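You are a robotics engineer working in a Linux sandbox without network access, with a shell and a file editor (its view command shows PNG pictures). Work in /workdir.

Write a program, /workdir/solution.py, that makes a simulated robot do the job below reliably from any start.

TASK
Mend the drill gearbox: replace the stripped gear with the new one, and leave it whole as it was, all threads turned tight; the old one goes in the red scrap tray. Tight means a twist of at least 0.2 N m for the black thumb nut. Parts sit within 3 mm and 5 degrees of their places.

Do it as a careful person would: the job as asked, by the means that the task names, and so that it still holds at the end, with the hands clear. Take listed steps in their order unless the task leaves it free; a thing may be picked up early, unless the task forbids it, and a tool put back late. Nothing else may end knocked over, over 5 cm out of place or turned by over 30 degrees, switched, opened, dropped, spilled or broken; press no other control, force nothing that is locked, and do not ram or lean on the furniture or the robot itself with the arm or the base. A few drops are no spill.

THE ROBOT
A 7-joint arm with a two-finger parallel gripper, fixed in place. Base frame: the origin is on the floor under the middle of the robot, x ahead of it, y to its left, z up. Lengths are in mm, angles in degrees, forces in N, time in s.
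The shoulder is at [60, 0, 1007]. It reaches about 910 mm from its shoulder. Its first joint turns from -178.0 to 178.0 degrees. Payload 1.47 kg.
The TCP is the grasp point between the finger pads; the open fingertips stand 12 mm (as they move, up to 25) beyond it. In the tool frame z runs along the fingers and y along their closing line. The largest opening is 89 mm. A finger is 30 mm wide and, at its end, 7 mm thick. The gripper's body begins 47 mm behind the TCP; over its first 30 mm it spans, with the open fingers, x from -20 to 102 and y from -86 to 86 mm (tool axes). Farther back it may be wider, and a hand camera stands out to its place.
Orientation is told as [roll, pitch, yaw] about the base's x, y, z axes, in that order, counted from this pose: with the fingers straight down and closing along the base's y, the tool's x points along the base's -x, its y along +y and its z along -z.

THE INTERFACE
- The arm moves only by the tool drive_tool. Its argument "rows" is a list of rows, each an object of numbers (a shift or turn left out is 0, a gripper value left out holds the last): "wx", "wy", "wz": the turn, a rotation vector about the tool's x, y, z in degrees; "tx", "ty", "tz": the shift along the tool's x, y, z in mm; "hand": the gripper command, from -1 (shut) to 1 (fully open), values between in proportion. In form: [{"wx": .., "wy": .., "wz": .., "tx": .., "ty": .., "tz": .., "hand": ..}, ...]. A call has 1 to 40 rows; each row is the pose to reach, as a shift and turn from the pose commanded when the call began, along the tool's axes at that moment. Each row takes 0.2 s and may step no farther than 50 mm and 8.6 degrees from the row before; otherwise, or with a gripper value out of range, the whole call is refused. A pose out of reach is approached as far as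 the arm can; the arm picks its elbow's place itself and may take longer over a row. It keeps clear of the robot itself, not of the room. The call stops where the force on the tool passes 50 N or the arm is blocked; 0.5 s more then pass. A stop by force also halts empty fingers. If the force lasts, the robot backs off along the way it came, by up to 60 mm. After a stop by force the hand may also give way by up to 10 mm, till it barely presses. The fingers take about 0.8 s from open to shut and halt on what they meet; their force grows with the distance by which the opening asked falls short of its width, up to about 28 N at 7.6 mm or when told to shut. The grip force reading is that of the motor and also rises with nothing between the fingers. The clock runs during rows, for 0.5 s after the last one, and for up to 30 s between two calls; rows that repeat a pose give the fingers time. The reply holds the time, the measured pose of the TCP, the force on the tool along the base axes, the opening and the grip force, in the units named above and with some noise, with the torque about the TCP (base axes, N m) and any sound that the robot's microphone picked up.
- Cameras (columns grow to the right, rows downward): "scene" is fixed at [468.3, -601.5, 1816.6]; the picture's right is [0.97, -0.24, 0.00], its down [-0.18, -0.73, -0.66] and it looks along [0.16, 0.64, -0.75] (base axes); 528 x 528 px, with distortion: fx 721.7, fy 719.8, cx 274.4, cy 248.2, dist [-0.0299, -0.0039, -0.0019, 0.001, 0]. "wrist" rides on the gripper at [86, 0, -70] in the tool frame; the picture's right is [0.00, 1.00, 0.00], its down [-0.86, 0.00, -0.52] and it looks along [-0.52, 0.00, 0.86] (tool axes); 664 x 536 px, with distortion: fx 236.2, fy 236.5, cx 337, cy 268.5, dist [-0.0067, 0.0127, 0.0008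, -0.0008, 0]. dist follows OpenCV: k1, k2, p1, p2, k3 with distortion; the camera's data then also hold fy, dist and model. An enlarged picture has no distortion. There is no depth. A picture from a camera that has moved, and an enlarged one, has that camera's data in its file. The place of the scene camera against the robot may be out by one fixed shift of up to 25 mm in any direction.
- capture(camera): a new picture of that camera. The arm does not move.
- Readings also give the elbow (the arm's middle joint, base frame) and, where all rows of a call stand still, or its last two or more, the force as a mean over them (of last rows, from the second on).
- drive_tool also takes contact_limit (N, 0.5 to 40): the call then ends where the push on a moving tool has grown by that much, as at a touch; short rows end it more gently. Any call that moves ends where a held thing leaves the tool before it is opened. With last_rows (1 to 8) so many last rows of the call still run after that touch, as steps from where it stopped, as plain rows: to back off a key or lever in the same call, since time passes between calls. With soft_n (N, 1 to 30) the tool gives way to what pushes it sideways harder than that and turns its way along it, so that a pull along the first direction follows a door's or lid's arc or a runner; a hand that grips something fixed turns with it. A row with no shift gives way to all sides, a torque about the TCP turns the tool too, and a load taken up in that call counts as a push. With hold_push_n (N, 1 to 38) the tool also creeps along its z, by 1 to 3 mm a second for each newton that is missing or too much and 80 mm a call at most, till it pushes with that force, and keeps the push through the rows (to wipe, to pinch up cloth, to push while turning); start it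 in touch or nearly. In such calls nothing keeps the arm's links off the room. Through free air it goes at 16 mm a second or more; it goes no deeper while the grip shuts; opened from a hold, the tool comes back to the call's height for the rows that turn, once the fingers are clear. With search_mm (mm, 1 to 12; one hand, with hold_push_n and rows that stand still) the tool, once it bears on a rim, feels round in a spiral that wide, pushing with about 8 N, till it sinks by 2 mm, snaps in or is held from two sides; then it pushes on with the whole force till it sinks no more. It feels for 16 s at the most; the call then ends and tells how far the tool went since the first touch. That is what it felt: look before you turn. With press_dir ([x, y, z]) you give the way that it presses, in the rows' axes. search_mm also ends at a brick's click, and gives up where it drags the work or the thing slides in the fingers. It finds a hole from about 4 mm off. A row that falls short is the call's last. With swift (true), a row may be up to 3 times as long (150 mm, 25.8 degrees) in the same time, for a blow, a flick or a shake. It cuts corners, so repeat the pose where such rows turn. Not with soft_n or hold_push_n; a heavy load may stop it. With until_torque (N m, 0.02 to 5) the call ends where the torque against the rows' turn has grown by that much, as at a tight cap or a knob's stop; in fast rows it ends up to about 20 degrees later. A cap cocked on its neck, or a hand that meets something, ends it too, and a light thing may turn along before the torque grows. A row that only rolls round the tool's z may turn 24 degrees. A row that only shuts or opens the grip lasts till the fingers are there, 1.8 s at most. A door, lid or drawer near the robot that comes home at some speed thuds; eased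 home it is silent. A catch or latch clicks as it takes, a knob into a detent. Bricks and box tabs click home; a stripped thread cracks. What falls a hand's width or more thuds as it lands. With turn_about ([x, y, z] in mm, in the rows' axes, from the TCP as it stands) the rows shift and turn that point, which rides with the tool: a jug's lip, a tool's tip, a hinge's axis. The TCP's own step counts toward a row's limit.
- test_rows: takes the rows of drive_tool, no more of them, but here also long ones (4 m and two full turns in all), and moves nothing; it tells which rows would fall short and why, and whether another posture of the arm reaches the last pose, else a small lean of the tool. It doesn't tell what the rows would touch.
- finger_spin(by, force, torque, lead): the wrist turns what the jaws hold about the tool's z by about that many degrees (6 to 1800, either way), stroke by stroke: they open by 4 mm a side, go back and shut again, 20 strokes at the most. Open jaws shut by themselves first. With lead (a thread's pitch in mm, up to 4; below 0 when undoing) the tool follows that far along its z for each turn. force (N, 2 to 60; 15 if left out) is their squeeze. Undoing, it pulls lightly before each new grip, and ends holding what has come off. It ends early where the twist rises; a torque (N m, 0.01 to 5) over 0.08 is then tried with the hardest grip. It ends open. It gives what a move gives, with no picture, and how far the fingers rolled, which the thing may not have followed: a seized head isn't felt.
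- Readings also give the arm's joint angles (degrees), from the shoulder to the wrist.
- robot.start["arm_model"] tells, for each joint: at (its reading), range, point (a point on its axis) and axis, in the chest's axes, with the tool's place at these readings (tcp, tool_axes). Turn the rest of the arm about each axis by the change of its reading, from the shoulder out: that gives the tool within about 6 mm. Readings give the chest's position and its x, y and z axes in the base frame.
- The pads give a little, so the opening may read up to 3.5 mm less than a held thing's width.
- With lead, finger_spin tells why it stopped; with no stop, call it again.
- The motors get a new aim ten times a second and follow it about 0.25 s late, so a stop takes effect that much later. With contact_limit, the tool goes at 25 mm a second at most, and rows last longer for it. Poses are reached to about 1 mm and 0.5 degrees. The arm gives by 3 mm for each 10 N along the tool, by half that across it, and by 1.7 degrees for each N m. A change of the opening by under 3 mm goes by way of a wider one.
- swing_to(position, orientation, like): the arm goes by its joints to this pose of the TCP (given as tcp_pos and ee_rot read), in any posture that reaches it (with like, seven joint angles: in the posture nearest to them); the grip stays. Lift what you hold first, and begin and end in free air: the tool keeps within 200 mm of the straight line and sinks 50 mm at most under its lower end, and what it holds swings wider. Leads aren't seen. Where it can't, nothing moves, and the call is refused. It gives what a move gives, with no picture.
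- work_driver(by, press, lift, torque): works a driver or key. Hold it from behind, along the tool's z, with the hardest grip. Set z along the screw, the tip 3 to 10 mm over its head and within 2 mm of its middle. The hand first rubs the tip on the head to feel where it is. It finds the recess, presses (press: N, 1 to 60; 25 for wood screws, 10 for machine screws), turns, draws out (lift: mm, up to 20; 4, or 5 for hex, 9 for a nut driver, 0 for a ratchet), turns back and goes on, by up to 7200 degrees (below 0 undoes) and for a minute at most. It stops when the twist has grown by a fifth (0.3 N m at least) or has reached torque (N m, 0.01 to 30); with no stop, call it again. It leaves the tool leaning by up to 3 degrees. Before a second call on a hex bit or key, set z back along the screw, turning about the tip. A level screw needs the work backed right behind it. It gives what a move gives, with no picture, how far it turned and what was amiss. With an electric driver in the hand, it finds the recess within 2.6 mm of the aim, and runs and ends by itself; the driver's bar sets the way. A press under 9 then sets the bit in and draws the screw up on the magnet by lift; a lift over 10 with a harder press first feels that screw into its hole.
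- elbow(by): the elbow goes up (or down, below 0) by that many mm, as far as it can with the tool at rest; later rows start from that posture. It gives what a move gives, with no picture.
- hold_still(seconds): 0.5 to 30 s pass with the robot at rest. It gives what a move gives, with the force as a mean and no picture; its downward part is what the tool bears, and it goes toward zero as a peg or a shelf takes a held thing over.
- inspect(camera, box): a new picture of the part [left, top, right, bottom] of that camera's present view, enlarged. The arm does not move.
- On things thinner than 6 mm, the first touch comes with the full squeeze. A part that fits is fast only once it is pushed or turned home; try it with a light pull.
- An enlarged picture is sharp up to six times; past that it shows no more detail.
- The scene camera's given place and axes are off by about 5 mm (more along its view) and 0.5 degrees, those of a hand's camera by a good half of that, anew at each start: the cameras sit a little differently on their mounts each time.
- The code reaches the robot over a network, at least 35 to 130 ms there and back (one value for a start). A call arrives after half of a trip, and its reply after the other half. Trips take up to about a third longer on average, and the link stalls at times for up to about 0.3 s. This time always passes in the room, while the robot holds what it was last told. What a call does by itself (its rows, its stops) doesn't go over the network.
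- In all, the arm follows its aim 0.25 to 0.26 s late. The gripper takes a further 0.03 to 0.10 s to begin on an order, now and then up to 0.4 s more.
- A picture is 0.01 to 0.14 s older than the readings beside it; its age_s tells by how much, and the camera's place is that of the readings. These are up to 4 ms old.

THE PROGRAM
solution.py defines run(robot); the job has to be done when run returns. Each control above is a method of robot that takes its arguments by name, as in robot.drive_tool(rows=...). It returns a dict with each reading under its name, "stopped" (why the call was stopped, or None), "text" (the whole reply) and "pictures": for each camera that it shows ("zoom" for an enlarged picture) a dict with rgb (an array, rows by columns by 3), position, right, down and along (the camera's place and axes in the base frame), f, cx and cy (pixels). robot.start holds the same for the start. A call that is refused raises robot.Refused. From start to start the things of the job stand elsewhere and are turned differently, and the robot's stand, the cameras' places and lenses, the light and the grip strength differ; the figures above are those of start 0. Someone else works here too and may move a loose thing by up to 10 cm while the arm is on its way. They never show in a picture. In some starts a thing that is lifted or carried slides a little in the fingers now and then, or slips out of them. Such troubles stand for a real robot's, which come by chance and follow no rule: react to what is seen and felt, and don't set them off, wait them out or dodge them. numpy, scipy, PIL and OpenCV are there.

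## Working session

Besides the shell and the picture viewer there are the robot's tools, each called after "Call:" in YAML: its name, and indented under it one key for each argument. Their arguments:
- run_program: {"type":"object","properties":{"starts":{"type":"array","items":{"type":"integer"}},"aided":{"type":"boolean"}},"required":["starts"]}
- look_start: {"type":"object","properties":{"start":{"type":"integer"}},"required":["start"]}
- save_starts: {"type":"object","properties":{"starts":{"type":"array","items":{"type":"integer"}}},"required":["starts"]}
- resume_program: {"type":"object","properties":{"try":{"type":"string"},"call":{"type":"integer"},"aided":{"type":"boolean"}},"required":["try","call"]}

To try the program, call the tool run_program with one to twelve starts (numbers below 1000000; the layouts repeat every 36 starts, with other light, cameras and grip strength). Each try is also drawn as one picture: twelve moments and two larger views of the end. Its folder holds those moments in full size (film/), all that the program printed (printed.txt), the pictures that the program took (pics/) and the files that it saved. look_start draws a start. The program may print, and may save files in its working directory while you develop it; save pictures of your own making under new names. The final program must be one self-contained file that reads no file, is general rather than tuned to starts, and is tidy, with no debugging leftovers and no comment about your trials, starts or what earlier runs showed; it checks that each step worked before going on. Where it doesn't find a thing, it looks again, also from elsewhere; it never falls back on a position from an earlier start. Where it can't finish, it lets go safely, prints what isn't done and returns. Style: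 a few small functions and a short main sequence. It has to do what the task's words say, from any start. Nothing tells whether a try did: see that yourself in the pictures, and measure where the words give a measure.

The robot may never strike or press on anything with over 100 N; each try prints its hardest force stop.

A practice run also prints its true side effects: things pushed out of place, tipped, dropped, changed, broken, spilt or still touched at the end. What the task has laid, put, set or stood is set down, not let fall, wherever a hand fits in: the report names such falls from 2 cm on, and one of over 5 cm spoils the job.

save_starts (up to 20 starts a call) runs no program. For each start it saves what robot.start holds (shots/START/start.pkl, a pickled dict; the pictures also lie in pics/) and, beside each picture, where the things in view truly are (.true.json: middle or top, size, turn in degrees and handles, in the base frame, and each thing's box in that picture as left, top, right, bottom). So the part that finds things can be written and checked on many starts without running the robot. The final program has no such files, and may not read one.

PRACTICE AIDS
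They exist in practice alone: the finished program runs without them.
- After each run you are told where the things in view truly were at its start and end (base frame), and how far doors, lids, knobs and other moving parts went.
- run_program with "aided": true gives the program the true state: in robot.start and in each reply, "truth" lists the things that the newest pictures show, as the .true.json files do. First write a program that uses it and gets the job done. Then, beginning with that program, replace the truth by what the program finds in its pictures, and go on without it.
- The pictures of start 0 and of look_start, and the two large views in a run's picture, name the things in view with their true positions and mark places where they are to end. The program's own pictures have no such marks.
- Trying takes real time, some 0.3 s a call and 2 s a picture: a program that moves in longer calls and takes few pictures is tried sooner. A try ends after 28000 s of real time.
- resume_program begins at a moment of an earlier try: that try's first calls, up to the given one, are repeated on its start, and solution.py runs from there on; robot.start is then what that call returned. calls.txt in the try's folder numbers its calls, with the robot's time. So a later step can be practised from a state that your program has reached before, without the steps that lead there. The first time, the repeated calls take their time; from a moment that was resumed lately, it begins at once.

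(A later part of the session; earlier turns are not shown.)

```bash
cd /workdir && cat src/c_bench.py src/d_job.py
```

```text
@dataclass(eq=False)
class Part:
    """Sizes in mm. A part's place is the middle of its top face."""
    name: str
    rings: tuple            # radii of the circles on the top face
    radius: float
    height: float
    width: float            # between the fingers
    opening: float          # of the fingers on their way to it
    grip: float             # height of the TCP over the top face
    entry: float            # height over its seat at which it meets the shaft or stud
    seat: np.ndarray = None
    place: np.ndarray = None
    heading: float = 0.0
    held: np.ndarray = None  # its place in the tool's axes


def thumb_nut():
    return Part('thumb nut', (3.25, 12.5), 13, 15, 25.5, 36, 11.5, 14)


def gear(name):
    return Part(name, (4.25, 9), 25.5, 28, 17.7, 30, 9.5, 45)


COVER_RINGS = (4, 7)
TRAVEL = 205.0
CELL = 3.0


def slab(x0, x1, y0, y1, z):
    x, y = np.meshgrid(np.linspace(x0, x1, int((x1 - x0) / 12) + 2), np.linspace(y0, y1, int((y1 - y0) / 12) + 2))
    return np.column_stack([x.ravel(), y.ravel(), np.full(x.size, z)])


def hand_outline(opening):
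    """Points on the underside of the fingers, the gripper's body and its camera, in the tool's axes."""
    gap = opening / 2
    fingers = [(gap + 7, 24 if opening < 60 else 12), (gap + 12, 8), (gap + 22, -14), (gap + 36, -32), (gap * 0.74 + 56, -45)]
    return np.vstack([slab(-15, 15, -y, y, z) for y, z in fingers] + [
        slab(-38, 38, -54, 54, -47), slab(-58, -38, -19, 19, -83), slab(-58, -38, -19, 19, -122),
        slab(76, 112, -22, 22, -63), slab(76, 112, -22, 22, -103), slab(-55, 55, -55, 55, -160)])


class Bench:
    """The gearbox's place, and a map round it. u points away from the robot, v along the gearbox to the left."""

    def __init__(self, middle, axis, z=BENCH):
        self.middle, self.z = middle, z
        self.out = azimuth(middle) + wrap(axis + 90 - azimuth(middle), 180)
        self.frame = np.array([unit(self.out), unit(self.out + 90)])
        self.uv = grid(450, CELL)
        self.cells = middle + self.uv @ self.frame
        self.views, self.parts, self.closed = [], [], True

    def at(self, u, v, height):
        return np.r_[self.middle + np.array([u, v]) @ self.frame, self.z + height]

    def seen(self, colour, height=0):
        """Where any of the overview pictures shows the colour."""
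        return np.any([view.flat(view.colours()[colour], self.cells, self.z + height) > 0.5 for view in self.views], 0)

    def chart(self, views):
        """Map the free mat, and the instruction sheet that leans back from the mat's far edge."""
        self.views = views
        self.mat = cv2.morphologyEx(np.uint8(self.seen('mat')), cv2.MORPH_OPEN, np.ones((3, 3))) > 0
        u, v = self.uv[:, 0, 0], self.uv[0, :, 1]
        edge = np.column_stack([np.where(self.mat, u[:, None], 0).max(0), v])[np.abs(v) < 170]
        _, angle, foot = max(((np.abs(edge @ unit(angle) - foot) < 4).sum(), angle, foot)
                             for angle in range(-30, 31) for foot in edge @ unit(angle))
        self.sheet = 2 * (self.uv @ unit(angle) - foot + 5)

    def heights(self, target=None, radius=0):
        """How high things stand on each cell, leaving out what is within the radius of the target."""
        heights = np.where(self.mat, 0.0, 60.0)
        for part in self.parts:
            if part.place is not None:
                heights[self.footprint(part)] = part.place[2] - self.z
        if target is not None:
            heights[np.linalg.norm(self.cells - target[:2], axis=-1) < radius] = 0
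        u, v = np.abs(np.moveaxis(self.uv, -1, 0))
        for half_u, half_v, height in (42, 97, 15), (36, 88, 90), (36, 50, 128 * self.closed), (14, 75, 146):
            heights = np.maximum(heights, height * ((u < half_u) & (v < half_v)))
        return np.maximum(heights, self.sheet)

    def footprint(self, part):
        offsets, half_width = self.cells - part.place[:2], min(part.radius, 35)
        along = np.maximum(np.abs(offsets @ unit(part.heading)) - part.radius + half_width, 0)
        return np.hypot(along, offsets @ unit(part.heading + 90)) < half_width

    def best_pose(self, positions, outline, turns, lean, heights, costs=0):
        """Of the tool positions and the turns from their azimuth, the pair with the most room: room, position, heading."""
        gaps = np.array([cv2.distanceTransform(np.uint8(heights <= max(level - 5, 0)), cv2.DIST_L2, 5) * CELL
                         for level in range(0, 400, 10)])
        facing, rooms = azimuth(positions), []
        for turn in turns:
            points = outline @ tool_axes(SHOULDER + [1, 0, 0], turn, lean).T
            level = ((positions[:, 2:] + points[:, 2] - self.z) // 10).astype(int).clip(0, len(gaps) - 1)
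            uv = ((positions[:, :2] - self.middle) @ [1, 1j])[:, None] + np.outer([1, 1j] @ unit(facing), points[:, :2] @ [1, 1j])
            uv = uv / ([1, 1j] @ unit(self.out)) / CELL + (len(self.uv) // 2) * (1 + 1j)
            i, j = (np.rint(index).astype(int).clip(0, len(self.uv) - 1) for index in (uv.real, uv.imag))
            rooms.append(gaps[level, i, j].min(1))
        rooms = np.array(rooms)
        k, n = peak(np.minimum(rooms, 24) + 0.01 * np.minimum(rooms, 60) - costs - 0.002 * np.abs(turns)[:, None])
        return rooms[k, n], positions[n], facing[n] + turns[k]


def gearbox_marks(middle, axis, z):
    """The ring on the cover and the two nuts: places and radii."""
    nuts = [(np.r_[middle + side * unit(axis), z + NUT_TOP], thumb_nut().rings) for side in (STUD, -STUD)]
    return [(np.r_[middle, z + COVER_TOP], COVER_RINGS)] + nuts


def calibrate(pictures, bench):
    """Fit the camera's mount and the gearbox's place to close pictures: the mount and the bench, or None."""
    fit = np.r_[np.zeros(6), bench.middle, bench.out + 90, bench.z]
    for reach in (12, 2):
        sightings = []
        for view in (View(picture, fit[:6]) for picture in pictures):
            for k, (place, rings) in enumerate(gearbox_marks(fit[6:8], *fit[8:])):
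                found, score = find_rings(view, place, rings, reach)
                if score > 0.5:
                    scale = (found - view.position) @ view.axes[:, 2] / view.picture['f']
                    sightings.append((view.picture, k, view.pixels(found), scale))
        if len(sightings) < 1.8 * len(pictures):
            return None

        def misses(fit):
            marks = gearbox_marks(fit[6:8], *fit[8:])
            return np.concatenate([(View(picture, fit[:6]).pixels(marks[k][0]) - pixel) * scale
                                   for picture, k, pixel, scale in sightings] + [fit[:3] * 0.01, fit[3:6] * 0.1])
        fit = least_squares(misses, fit, loss='soft_l1', f_scale=0.15).x
    if np.median(np.abs(misses(fit))) < 0.3:
        return fit[:6], Bench(fit[6:8], *fit[8:])


TURNS = np.arange(-135, 136, 15)
STROKE = 120.0


class Job:
    def __init__(self, robot):
        self.robot, self.arm, self.bench = robot, Arm(robot), None

    # Looking

    def guesses(self):
        """Places where the gearbox may be: from the fixed camera, then from the hand as it sweeps the room."""
        anywhere = np.array([300.0, 0.0]), 850, 5
        yield spot_gearbox(View(self.robot.start['pictures']['scene']), *anywhere)
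        for direction in (0, 35, -35, 70, -70):
            self.arm.face(SHOULDER[:2] + unit(direction))
            yield spot_gearbox(View(self.robot.capture(camera='scene')['pictures']['scene']), *anywhere)
            self.arm.move(self.arm.aim, direction + 60, 15)
            yield spot_gearbox(self.arm.look(), *anywhere)

    def find_gearbox(self):
        arm = self.arm
        arm.fingers(89)
        for score, middle, axis in self.guesses():
            if score < 0.3:
                continue
            arm.face(middle)
            arm.move(np.r_[middle, BENCH + 310])
            score, middle, axis = spot_gearbox(arm.look(), middle, 150, 3)
            if score < 0.3:
                continue
            self.bench, views, close = Bench(middle, axis), [], []
            ring = self.bench.at(0, 0, COVER_TOP)
            for view in self.overviews():
                views.append(view.picture)
                close.append(arm.look(ring, 85).picture)
            for v, turn, lean in (STUD, 90, 0), (STUD, 45, 20), (-STUD, -45, 20), (-STUD, -90, 0):
                back = np.r_[-unit(azimuth(middle)), 0] * lean
                arm.move(self.bench.at(0, v, TRAVEL - 8) + back, self.side_heading(turn), lean)
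                close.append(arm.look(self.bench.at(0, v / 3, COVER_TOP), 70).picture)
            fitted = calibrate(close, self.bench)
            if fitted:
                arm.mount, self.bench = fitted
                self.bench.chart([View(picture, arm.mount) for picture in views])
                return
            arm.move(np.r_[middle, BENCH + 310])
        raise Stuck('the gearbox was not found')

    def side_heading(self, turn):
        facing = azimuth(self.bench.middle)
        return np.clip(self.bench.out + turn, facing - 135, facing + 135)

    def overviews(self):
        for side in (-1, 0, 1):
            self.arm.move(self.bench.at(0, 30 * side, 285), self.side_heading(90 * side))
            yield self.arm.look()

    def survey(self):
        """Map the bench afresh."""
        self.rise()
        self.bench.chart(list(self.overviews()))

    def see(self, part, guess, reach):
        """The part's place near the guess, from an enlarged picture, or None."""
        place, score = find_rings(self.arm.look(guess, part.rings[1] + reach + 5), guess, part.rings, reach)
        return place if score > 0.5 else None

    def blobs(self, part):
        """Places on the mat where something of the part's size and colour lies, likeliest first."""
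        bench, size = self.bench, min(part.radius, 35)
        radii = np.hypot(*grid(size + 15, CELL).T)
        colour = bench.seen('warm' if part.radius == 25.5 else 'plain', part.height / 3)
        u, v = np.abs(np.moveaxis(bench.uv, -1, 0))
        loose = ~bench.mat & ((u > 42) | (v > 97)) & (bench.sheet < 0)
        score = (share(loose, radii < size - 3) ** 3 * np.minimum(share(colour, radii < size) / 0.5, 1)
                 * share(bench.mat, (radii > size + 3) & (radii < size + 12)))
        for other in bench.parts:
            if other is not part and other.place is not None:
                score[bench.footprint(other)] = 0
        for _ in range(3):
            if score.max() > 0.25:
                place = bench.cells[peak(score)]
                score[np.linalg.norm(bench.cells - place, axis=-1) < size + 10] = 0
                yield np.r_[place, bench.z + part.height]

    def find_tray(self, views):
        bench = self.bench
        red = np.any([view.flat(view.colours()['red'], bench.cells, bench.z + 12) > 0.5 for view in views], 0)
        red = cv2.morphologyEx(np.uint8(red), cv2.MORPH_CLOSE, np.ones((7, 7))) * (bench.sheet < 0)
        for outline in cv2.findContours(red, cv2.RETR_EXTERNAL, cv2.CHAIN_APPROX_SIMPLE)[0]:
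            (j, i), sides, _ = cv2.minAreaRect(outline)
            if 85 < min(sides) * CELL and max(sides) * CELL < 150:
                return bench.cells[round(i), round(j)]

    # Moving

    def rise(self):
        arm = self.arm
        if arm.aim[2] < self.bench.z + TRAVEL - 1:
            arm.move(np.r_[arm.aim[:2], self.bench.z + TRAVEL], lean=arm.lean, step=25)

    def travel(self, position, heading, lean=0):
        """Go to travelling height over the position."""
        self.rise()
        self.arm.move(np.r_[position[:2], self.bench.z + TRAVEL], heading, lean)

    def check_grip(self, part):
        if abs(self.arm.width - part.width) > 4:
            part.place = None
            raise Dropped

    def grip(self, part, position, heading, lean=0):
        """Come down on the part from just above and shut the fingers on it."""
        arm = self.arm
        arm.align(position + UP * (part.grip > 0 and 18 or 35), heading, lean)
        if arm.move(position, lean=lean, step=5, contact_limit=6):
            return False
        arm.fingers(0)
        part.held = arm.measured.T @ (part.place - arm.position) * [1, 0, 1]
        if abs(arm.width - part.width) < 3:
            part.place = None
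            return True
        arm.fingers(part.opening)
        return False

    def lower(self, part, place, heading, lean=0):
        """Carry the part to the place, set it down by touch and let go. False if something is in the way."""
        arm = self.arm
        position = place - tool_axes(place, heading, lean) @ part.held
        self.travel(position, heading, lean)
        self.check_grip(part)
        arm.move(position + UP * 60, lean=lean)
        arm.move(position - UP * 12, lean=lean, step=5, contact_limit=4)
        self.check_grip(part)
        if arm.position[2] > position[2] + 12:
            return False
        arm.fingers(part.opening)
        part.place, part.heading, part.held = place, heading, None
        return True

    def park(self, part, turn=None, lean=0):
        """Set the held part down on a free piece of the mat."""
        bench = self.bench
        foot, half_width = part.held[2] + part.height, min(part.radius, 35)
        outline = np.vstack([hand_outline(part.opening), slab(-part.radius, part.radius, -half_width, half_width, foot)])
        for _ in range(3):
            spots = bench.cells[::3, ::3][bench.mat[::3, ::3]]
            spots = spots[np.abs(np.linalg.norm(spots - SHOULDER[:2], axis=1) - 520) < 170]
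            positions = np.column_stack([spots, np.full(len(spots), bench.z + foot)])
            costs = 0.04 * np.linalg.norm(spots - self.arm.aim[:2], axis=1)
            _, position, heading = bench.best_pose(positions, outline, TURNS if turn is None else np.array([turn]),
                                                   lean, bench.heights(), costs)
            if self.lower(part, np.r_[position[:2], bench.z + part.height], heading, lean):
                return
            self.survey()
        raise Stuck(f'there is no room for the {part.name}')

    def approach(self, part, place):
        """The position, heading and lean in which the hand best takes the part at that place."""
        position = place + UP * part.grip
        lean = least_lean(position)
        c, s = unit(lean)
        position = position + np.r_[-12 * s * unit(azimuth(place)), 24 * (c - 1) + 15 * s]
        turns = TURNS[np.abs(TURNS) <= (15 if lean else 180)]
        if part.rings == COVER_RINGS:
            turns = np.array([wrap(part.heading - azimuth(place))])
        heights = self.bench.heights(place, part.radius + 5)
        return *self.bench.best_pose(position[None], hand_outline(part.opening), turns, lean, heights), lean

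    def pick(self, part, guess):
        """Take the part from the mat, if it lies near the guess."""
        arm = self.arm
        room, position, heading, lean = self.approach(part, guess)
        self.travel(position, heading, lean)
        arm.fingers(part.opening)
        place = self.see(part, guess, 12)
        if place is None or room < 4:
            return False
        arm.move(position + place - guess + UP * 50, lean=lean)
        part.place = self.see(part, place, 4)
        if part.place is None or not self.grip(part, position + part.place - guess, heading, lean):
            return False
        if lean:
            self.park(part, heading - azimuth(position), lean)
            return self.pick(part, part.place)
        return True

    def fetch(self, part):
        if part.place is not None and self.pick(part, part.place):
            return
        for _ in range(3):
            part.place = None
            self.survey()
            if any(self.pick(part, guess) for guess in self.blobs(part)):
                return
        raise Stuck(f'the {part.name} was not found')

    # The steps of the job

    def take_out(self, part):
        arm = self.arm
        self.travel(part.seat, self.along())
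        arm.fingers(part.opening)
        part.place = part.seat
        if not self.grip(part, part.seat + UP * part.grip, self.along()):
            raise Stuck(f'the {part.name} could not be gripped')
        arm.move(arm.aim + UP * (part.entry + 3), step=8)
        self.check_grip(part)

    def along(self):
        return self.bench.out + (90 if self.bench.out < azimuth(self.bench.middle) else -90)

    def unscrew(self, nut):
        arm, facing = self.arm, azimuth(nut.seat)
        self.travel(nut.seat, facing - STROKE)
        arm.fingers(nut.opening)
        nut.place = nut.seat
        if not self.grip(nut, nut.seat + UP * nut.grip, facing - STROKE):
            raise Stuck('a thumb nut could not be gripped')
        for stroke in range(18):
            arm.roll(facing + STROKE, 2 * STROKE / 360 * (stroke < 9), opening=0)
            if stroke >= 8:
                position = arm.aim
                if not arm.move(position + UP * 12, step=3, contact_limit=5):
                    return self.check_grip(nut)
                arm.move(position)
            arm.roll(facing - STROKE, opening=nut.opening)
        raise Stuck('a thumb nut does not come off')

    def scrap(self, part):
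        bench = self.bench
        tray = self.find_tray(bench.views)
        place = np.r_[tray, bench.z + 4 + part.height]
        position = place - UP * part.held[2] * -1
        lean = least_lean(position)
        _, _, heading = bench.best_pose(position[None], hand_outline(part.opening), TURNS, lean, bench.heights(place, 85))
        self.lower(part, place, heading, lean)

    def insert(self, part, heading, rest=0.0):
        """Bring the held part down its shaft or studs, till it is no more than rest over its seat."""
        arm = self.arm
        self.travel(part.seat, heading)
        axes = tool_axes(part.seat, heading)
        arm.move(part.seat - axes @ part.held + UP * (part.entry + 8))
        self.check_grip(part)
        place = self.see(part, arm.position + arm.measured @ part.held, 4)
        if place is not None:
            part.held = arm.measured.T @ (place - arm.position)
        position = part.seat - axes @ part.held
        for attempt in range(8):
            shift = np.r_[unit(heading + 150 * attempt), 0] * (attempt > 1)
            arm.align(position + shift + UP * (part.entry + 2), heading, step=10)
            for wiggle in (0, 8, -8, 16, -16):
                before = arm.position[2]
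                arm.move(position + shift + UP * (rest - 2), step=4, contact_limit=8)
                self.check_grip(part)
                gap = arm.position[2] - position[2]
                if gap < rest + 1.5:
                    return
                if gap > part.entry - 5 and arm.position[2] > before - 1:
                    break
                if wiggle and part.rings != COVER_RINGS:
                    arm.move(arm.aim + UP * 2, heading + wiggle)
        raise Stuck(f'the {part.name} does not go in')

    def release(self, part):
        self.arm.fingers(part.opening)
        part.place, part.held = part.seat, None

    def tighten(self, nut):
        arm, facing = self.arm, azimuth(nut.seat)
        lowest = nut.seat[2] + nut.grip
        arm.move(np.r_[arm.aim[:2], arm.position[2]])
        for _ in range(14):
            if arm.roll(facing - STROKE, -min(2 * STROKE / 360, arm.aim[2] - lowest), opening=0, until_torque=0.22):
                break
            arm.roll(facing + STROKE, opening=nut.opening)
        arm.roll(facing, opening=nut.opening)
        for torque in (0.3, 0.25, 0.22):
            stopped = arm.read(self.robot.finger_spin(by=90, torque=torque, force=28, lead=1))
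            arm.accept()
            if stopped and 'torque' in stopped:
                return self.release(nut)
        raise Stuck('a thumb nut does not get tight')


def run(robot):
    job = Job(robot)
    job.find_gearbox()
    bench, arm = job.bench, job.arm
    nuts, old, new = [thumb_nut(), thumb_nut()], gear('stripped gear'), gear('new gear')
    cover = Part('cover', COVER_RINGS, 72, 56, 70, 89, -20, 36, bench.at(0, 0, COVER_TOP))
    bush = Part('bush', (4.3, 9.6), 9.6, 13, 18.9, 30, 13.5, 17)
    double = Part('double gear', (3.25, 8), 19.5, 38, 14.8, 28, 9.5, 46)
    bench.parts = [*nuts, cover, bush, double, old, new]
    new.place = next(job.blobs(new))
    for nut, side in zip(nuts, (-STUD, STUD)):
        nut.seat = bench.at(0, side, NUT_TOP)
        job.unscrew(nut)
        job.park(nut)
    job.take_out(cover)
    job.park(cover)
    bench.closed = False
    job.travel(cover.seat, job.along())
    bush.seat = job.see(bush, bench.at(0, 16.5, 119), 4)
    double.seat = job.see(double, bench.at(0, -18, 116), 4)
    old.seat = new.seat = bush.seat - UP * bush.height
    for part in (bush, double):
        job.take_out(part)
        job.park(part)
    job.take_out(old)
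    job.scrap(old)
    for part in (new, double, bush, cover):
        job.fetch(part)
        job.insert(part, job.along())
        job.release(part)
    bench.closed = True
    for nut in nuts:
        job.fetch(nut)
        job.insert(nut, azimuth(nut.seat) + STROKE, 6)
        job.tighten(nut)
    job.rise()
    arm.move(bench.at(-120, 0, 300))
```

```bash
cd /workdir && cat dev/dbg.py; cat v/common.py
```

```text
# ---- practice only ----
import pickle as _pickle, functools as _ft, traceback as _tb
np.set_printoptions(precision=2, suppress=True, linewidth=250)
_LOG = open('log.txt', 'w'); _CALLS = []; _depth = [0]; _last = {}
def _say(*a): print('  ' * _depth[0] + ' '.join(str(x) for x in a), file=_LOG, flush=True)
def _fmt(x):
    if isinstance(x, Part): return x.name
    if isinstance(x, (float, np.floating)): return f'{x:.2f}'
    if isinstance(x, np.ndarray): return str(x) if x.size < 9 else f'<{x.shape}>'
    if isinstance(x, (tuple, list)): return '(' + ', '.join(_fmt(y) for y in x[:6]) + ')'
    if isinstance(x, (View, Job, Arm, Bench, dict)): return '.'
    return str(x)[:60]
def _trace(f, name):
    @_ft.wraps(f)
    def g(*a, **k):
        _say('>', name, _fmt(a), k or ''); _depth[0] += 1
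        try:
            r = f(*a, **k)
        except Exception as e:
            _depth[0] -= 1; _say('!', name, repr(e)); raise
        _depth[0] -= 1
        if r is not None: _say('<', name, _fmt(r))
        return r
    return g
def _brief(f, name):
    @_ft.wraps(f)
    def g(*a, **k):
        r = f(*a, **k); _say('=', name, _fmt(a), '->', _fmt(r)); return r
    return g
for _n, _f in list(vars(Job).items()):
    if callable(_f) and _n not in ('__init__', 'along', 'side_heading', 'rise', 'check_grip', 'guesses', 'overviews', 'blobs', 'travel'): setattr(Job, _n, _trace(_f, _n))
_fr = find_rings; _frb = _brief(find_rings, 'rings'); _cal = calibrate
def calibrate(*a):
    global find_rings
    find_rings = _fr; r = _cal(*a); find_rings = _frb
    _say('= calibrate', r and (r[0], r[1].middle, r[1].out, r[1].z)); return r
find_rings = _frb; spot_gearbox = _brief(spot_gearbox, 'spot'); Bench.best_pose = _brief(Bench.best_pose, 'best_pose')
Arm.align = _trace(Arm.align, 'align')
class _Proxy:
    def __init__(s, robot): s._r = robot; s.start = robot.start; s.Refused = robot.Refused
    def __getattr__(s, name):
        def call(**k):
            r = getattr(s._r, name)(**k); n = len(_CALLS) + 1
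            _CALLS.append((name, k, {a: ({c: {x: y for x, y in p.items() if x != 'rgb'} for c, p in b.items()} if a == 'pictures' else b) for a, b in r.items()}))
            if 'tcp_pos' in r:
                _last.update(r); rows = k.get('rows', [])
                _say(f'#{n} {name[:5]}', len(rows), {a: b for a, b in k.items() if a not in ('rows', 'like')} or '', 't', r['clock'], 'p', r['tcp_pos'], 'r', r['ee_rot'], 'F', r['ft_force'], 'Tz', r['wrist_torque'][2], 'w', r['width'], 'q', [round(q) for q in r['joint angles'][2::4]],
                     (r['stopped'] or '')[:75], *[l[:140] for l in r['text'].split('\n') if l.startswith(('out of', 'sound', 'heard', 'strokes', 'fingers rolled')) or 'thud' in l or 'click' in l or 'crack' in l])
            else:
                _say(f'#{n} {name}', [(t['name'][:12], t.get('centre'), t['yaw'], t.get('tilt')) for t in r.get('truth', []) if name == 'inspect' and not t['name'].startswith(('dry', 'lamp', 'scrap', 'refl', 'gearbox leaf', 'blue', 'red'))])
            return r
        return call
_run = run
def run(robot):
    try: _run(_Proxy(robot))
    except Exception as e:
        _say(_tb.format_exc()); print('EXC', repr(e), 'call', len(_CALLS))
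    _pickle.dump(_CALLS, open('calls.pkl', 'wb'))
import pickle, json, numpy as np, cv2, sys
sys.path.insert(0,'/workdir/tools'); from mont import mont
np.set_printoptions(precision=2, suppress=True, linewidth=200)
def start(i): return pickle.load(open(f'/workdir/shots/{i}/start.pkl','rb'))
def things(i):
    t=json.load(open(f'/workdir/shots/{i}/pics/000_scene.true.json'))['things']+json.load(open(f'/workdir/shots/{i}/pics/000_wrist.true.json'))['things']
    return t
def thing(i,n):
    for t in things(i):
        if t['name']==n: return t
def pixels(pic,P):
    d=np.asarray(P,float)-pic['position']
    z=np.maximum(d@pic['along'],1.0); x=d@pic['right']/z; y=d@pic['down']/z
    k1,k2,p1,p2,k3=pic.get('dist',np.zeros(5))
    r2=np.minimum(x*x+y*y,4.0); g=1+r2*(k1+r2*(k2+r2*k3))
    x,y=x*g+2*p1*x*y+p2*(r2+2*x*x), y*g+p1*(r2+2*y*y)+2*p2*x*y
    return np.stack([pic['cx']+pic['f']*x,pic['cy']+pic.get('fy',pic['f'])*y],-1)
def ortho(pic,c,z,half,step,yaw=0,img=None):
    a=np.arange(-half,half+step/2,step); U,V=np.meshgrid(-a,-a,indexing='ij')
    cs,sn=np.cos(np.radians(yaw)),np.sin(np.radians(yaw))
    P=np.stack([c[0]+cs*U-sn*V,c[1]+sn*U+cs*V,np.full_like(U,z)],-1)
    uv=pixels(pic,P).astype(np.float32)
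    return cv2.remap(pic['rgb'] if img is None else img,uv[...,0],uv[...,1],cv2.INTER_LINEAR)
def load(path):
    j=json.load(open(path[:-4]+'.json')); p={k:(np.array(v) if isinstance(v,list) else v) for k,v in j.items()}
    p['rgb']=cv2.imread(path)[:,:,::-1].copy(); return p
```

```bash
cd /workdir && ls runs | tail -20; ls runs/023_start2 runs/023_start2/pics; grep -n -v '^ *#' runs/023_start2/log.txt | tail -60 | cut -c1-220
```

```text
014_start0
015_start0
016_start0
017_start0
018_start0
019_start0
020_start0
021_start0
022_start0
022_start1
022_start10
022_start13
022_start2
022_start6
022_start7
022_start8
023_start0
023_start1
023_start2
023_start6
runs/023_start2:
calls.pkl
calls.txt
film
film.png
log.txt
pics
printed.txt
solution.py

runs/023_start2/pics:
000_scene.json
000_scene.png
000_wrist.json
000_wrist.png
006_wrist.json
006_wrist.png
009_wrist.json
009_wrist.png
010_zoom.json
010_zoom.png
012_wrist.json
012_wrist.png
013_zoom.json
013_zoom.png
016_wrist.json
016_wrist.png
017_zoom.json
017_zoom.png
019_zoom.json
019_zoom.png
021_zoom.json
021_zoom.png
024_zoom.json
024_zoom.png
026_zoom.json
026_zoom.png
144_zoom.json
144_zoom.png
145_zoom.json
145_zoom.png
204_zoom.json
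204_zoom.png
207_wrist.json
207_wrist.png
209_wrist.json
209_wrist.png
211_wrist.json
211_wrist.png
215_zoom.json
215_zoom.png
219_zoom.json
219_zoom.png
222_zoom.json
222_zoom.png
224_wrist.json
224_wrist.png
226_wrist.json
226_wrist.png
228_wrist.json
228_wrist.png
231_zoom.json
231_zoom.png
235_zoom.json
235_zoom.png
238_zoom.json
238_zoom.png
240_wrist.json
240_wrist.png
242_wrist.json
242_wrist.png
244_wrist.json
244_wrist.png
247_zoom.json
247_zoom.png
251_zoom.json
251_zoom.png
254_zoom.json
254_zoom.png
288:    > approach (., new gear, [675.07  62.05 767.28]) 
289:      = best_pose (., [[675.07  62.05 776.78]], <(457, 3)>, <(19,)>, 0, <(301, 301)>) -> (3.00, [675.07  62.05 776.78], 65.76)
290:    < approach (3.00, [675.07  62.05 776.78], 65.76, 0)
293:    > see (., new gear, [675.07  62.05 767.28], 12) 
295:      = rings (., [675.07  62.05 767.28], (4.25, 9), 12) -> ([671.46  57.9  767.28], 0.68)
296:    < see [671.46  57.9  767.28]
297:  < pick False
298:  > pick (., new gear, [ 575.96 -195.91  767.28]) 
299:    > approach (., new gear, [ 575.96 -195.91  767.28]) 
300:      = best_pose (., [[ 575.96 -195.91  776.78]], <(457, 3)>, <(19,)>, 0, <(301, 301)>) -> (0.00, [ 575.96 -195.91  776.78], -20.79)
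301:    < approach (0.00, [ 575.96 -195.91  776.78], -20.79, 0)
304:    > see (., new gear, [ 575.96 -195.91  767.28], 12) 
306:      = rings (., [ 575.96 -195.91  767.28], (4.25, 9), 12) -> ([ 578.66 -200.84  767.28], 0.69)
307:    < see [ 578.66 -200.84  767.28]
308:  < pick False
309:  > pick (., new gear, [525.04  -6.89 767.28]) 
310:    > approach (., new gear, [525.04  -6.89 767.28]) 
311:      = best_pose (., [[525.04  -6.89 776.78]], <(457, 3)>, <(19,)>, 0, <(301, 301)>) -> (0.00, [525.04  -6.89 776.78], -0.85)
312:    < approach (0.00, [525.04  -6.89 776.78], -0.85, 0)
315:    > see (., new gear, [525.04  -6.89 767.28], 12) 
317:      = rings (., [525.04  -6.89 767.28], (4.25, 9), 12) -> ([528.36  -0.93 767.28], 0.26)
318:  < pick False
319:  > survey (.) 
326:  > pick (., new gear, [675.07  59.05 767.28]) 
327:    > approach (., new gear, [675.07  59.05 767.28]) 
328:      = best_pose (., [[675.07  59.05 776.78]], <(457, 3)>, <(19,)>, 0, <(301, 301)>) -> (3.00, [675.07  59.05 776.78], 5.48)
329:    < approach (3.00, [675.07  59.05 776.78], 5.48, 0)
332:    > see (., new gear, [675.07  59.05 767.28], 12) 
334:      = rings (., [675.07  59.05 767.28], (4.25, 9), 12) -> ([671.35  57.69 767.28], 0.87)
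335:    < see [671.35  57.69 767.28]
336:  < pick False
337:  > pick (., new gear, [ 575.96 -195.91  767.28]) 
338:    > approach (., new gear, [ 575.96 -195.91  767.28]) 
339:      = best_pose (., [[ 575.96 -195.91  776.78]], <(457, 3)>, <(19,)>, 0, <(301, 301)>) -> (0.00, [ 575.96 -195.91  776.78], -20.79)
340:    < approach (0.00, [ 575.96 -195.91  776.78], -20.79, 0)
343:    > see (., new gear, [ 575.96 -195.91  767.28], 12) 
345:      = rings (., [ 575.96 -195.91  767.28], (4.25, 9), 12) -> ([ 578.74 -201.    767.28], 0.69)
346:    < see [ 578.74 -201.    767.28]
347:  < pick False
348:  > pick (., new gear, [594.08  92.08 767.28]) 
349:    > approach (., new gear, [594.08  92.08 767.28]) 
350:      = best_pose (., [[594.08  92.08 776.78]], <(457, 3)>, <(19,)>, 0, <(301, 301)>) -> (0.00, [594.08  92.08 776.78], 9.78)
351:    < approach (0.00, [594.08  92.08 776.78], 9.78, 0)
354:    > see (., new gear, [594.08  92.08 767.28], 12) 
356:      = rings (., [594.08  92.08 767.28], (4.25, 9), 12) -> ([603.38  80.54 767.28], 0.33)
357:  < pick False
358:! fetch Stuck('the new gear was not found')
359:Traceback (most recent call last):
360:  File "solution.py", line 781, in run
361:    try: _run(_Proxy(robot))
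362:         ~~~~^^^^^^^^^^^^^^^
363:  File "solution.py", line 715, in run
364:    job.fetch(part)
365:    ~~~~~~~~~^^^^^^
366:  File "solution.py", line 744, in g
367:    r = f(*a, **k)
368:  File "solution.py", line 597, in fetch
369:    raise Stuck(f'the {part.name} was not found')
370:<run_path>.Stuck: the new gear was not found
371:
```

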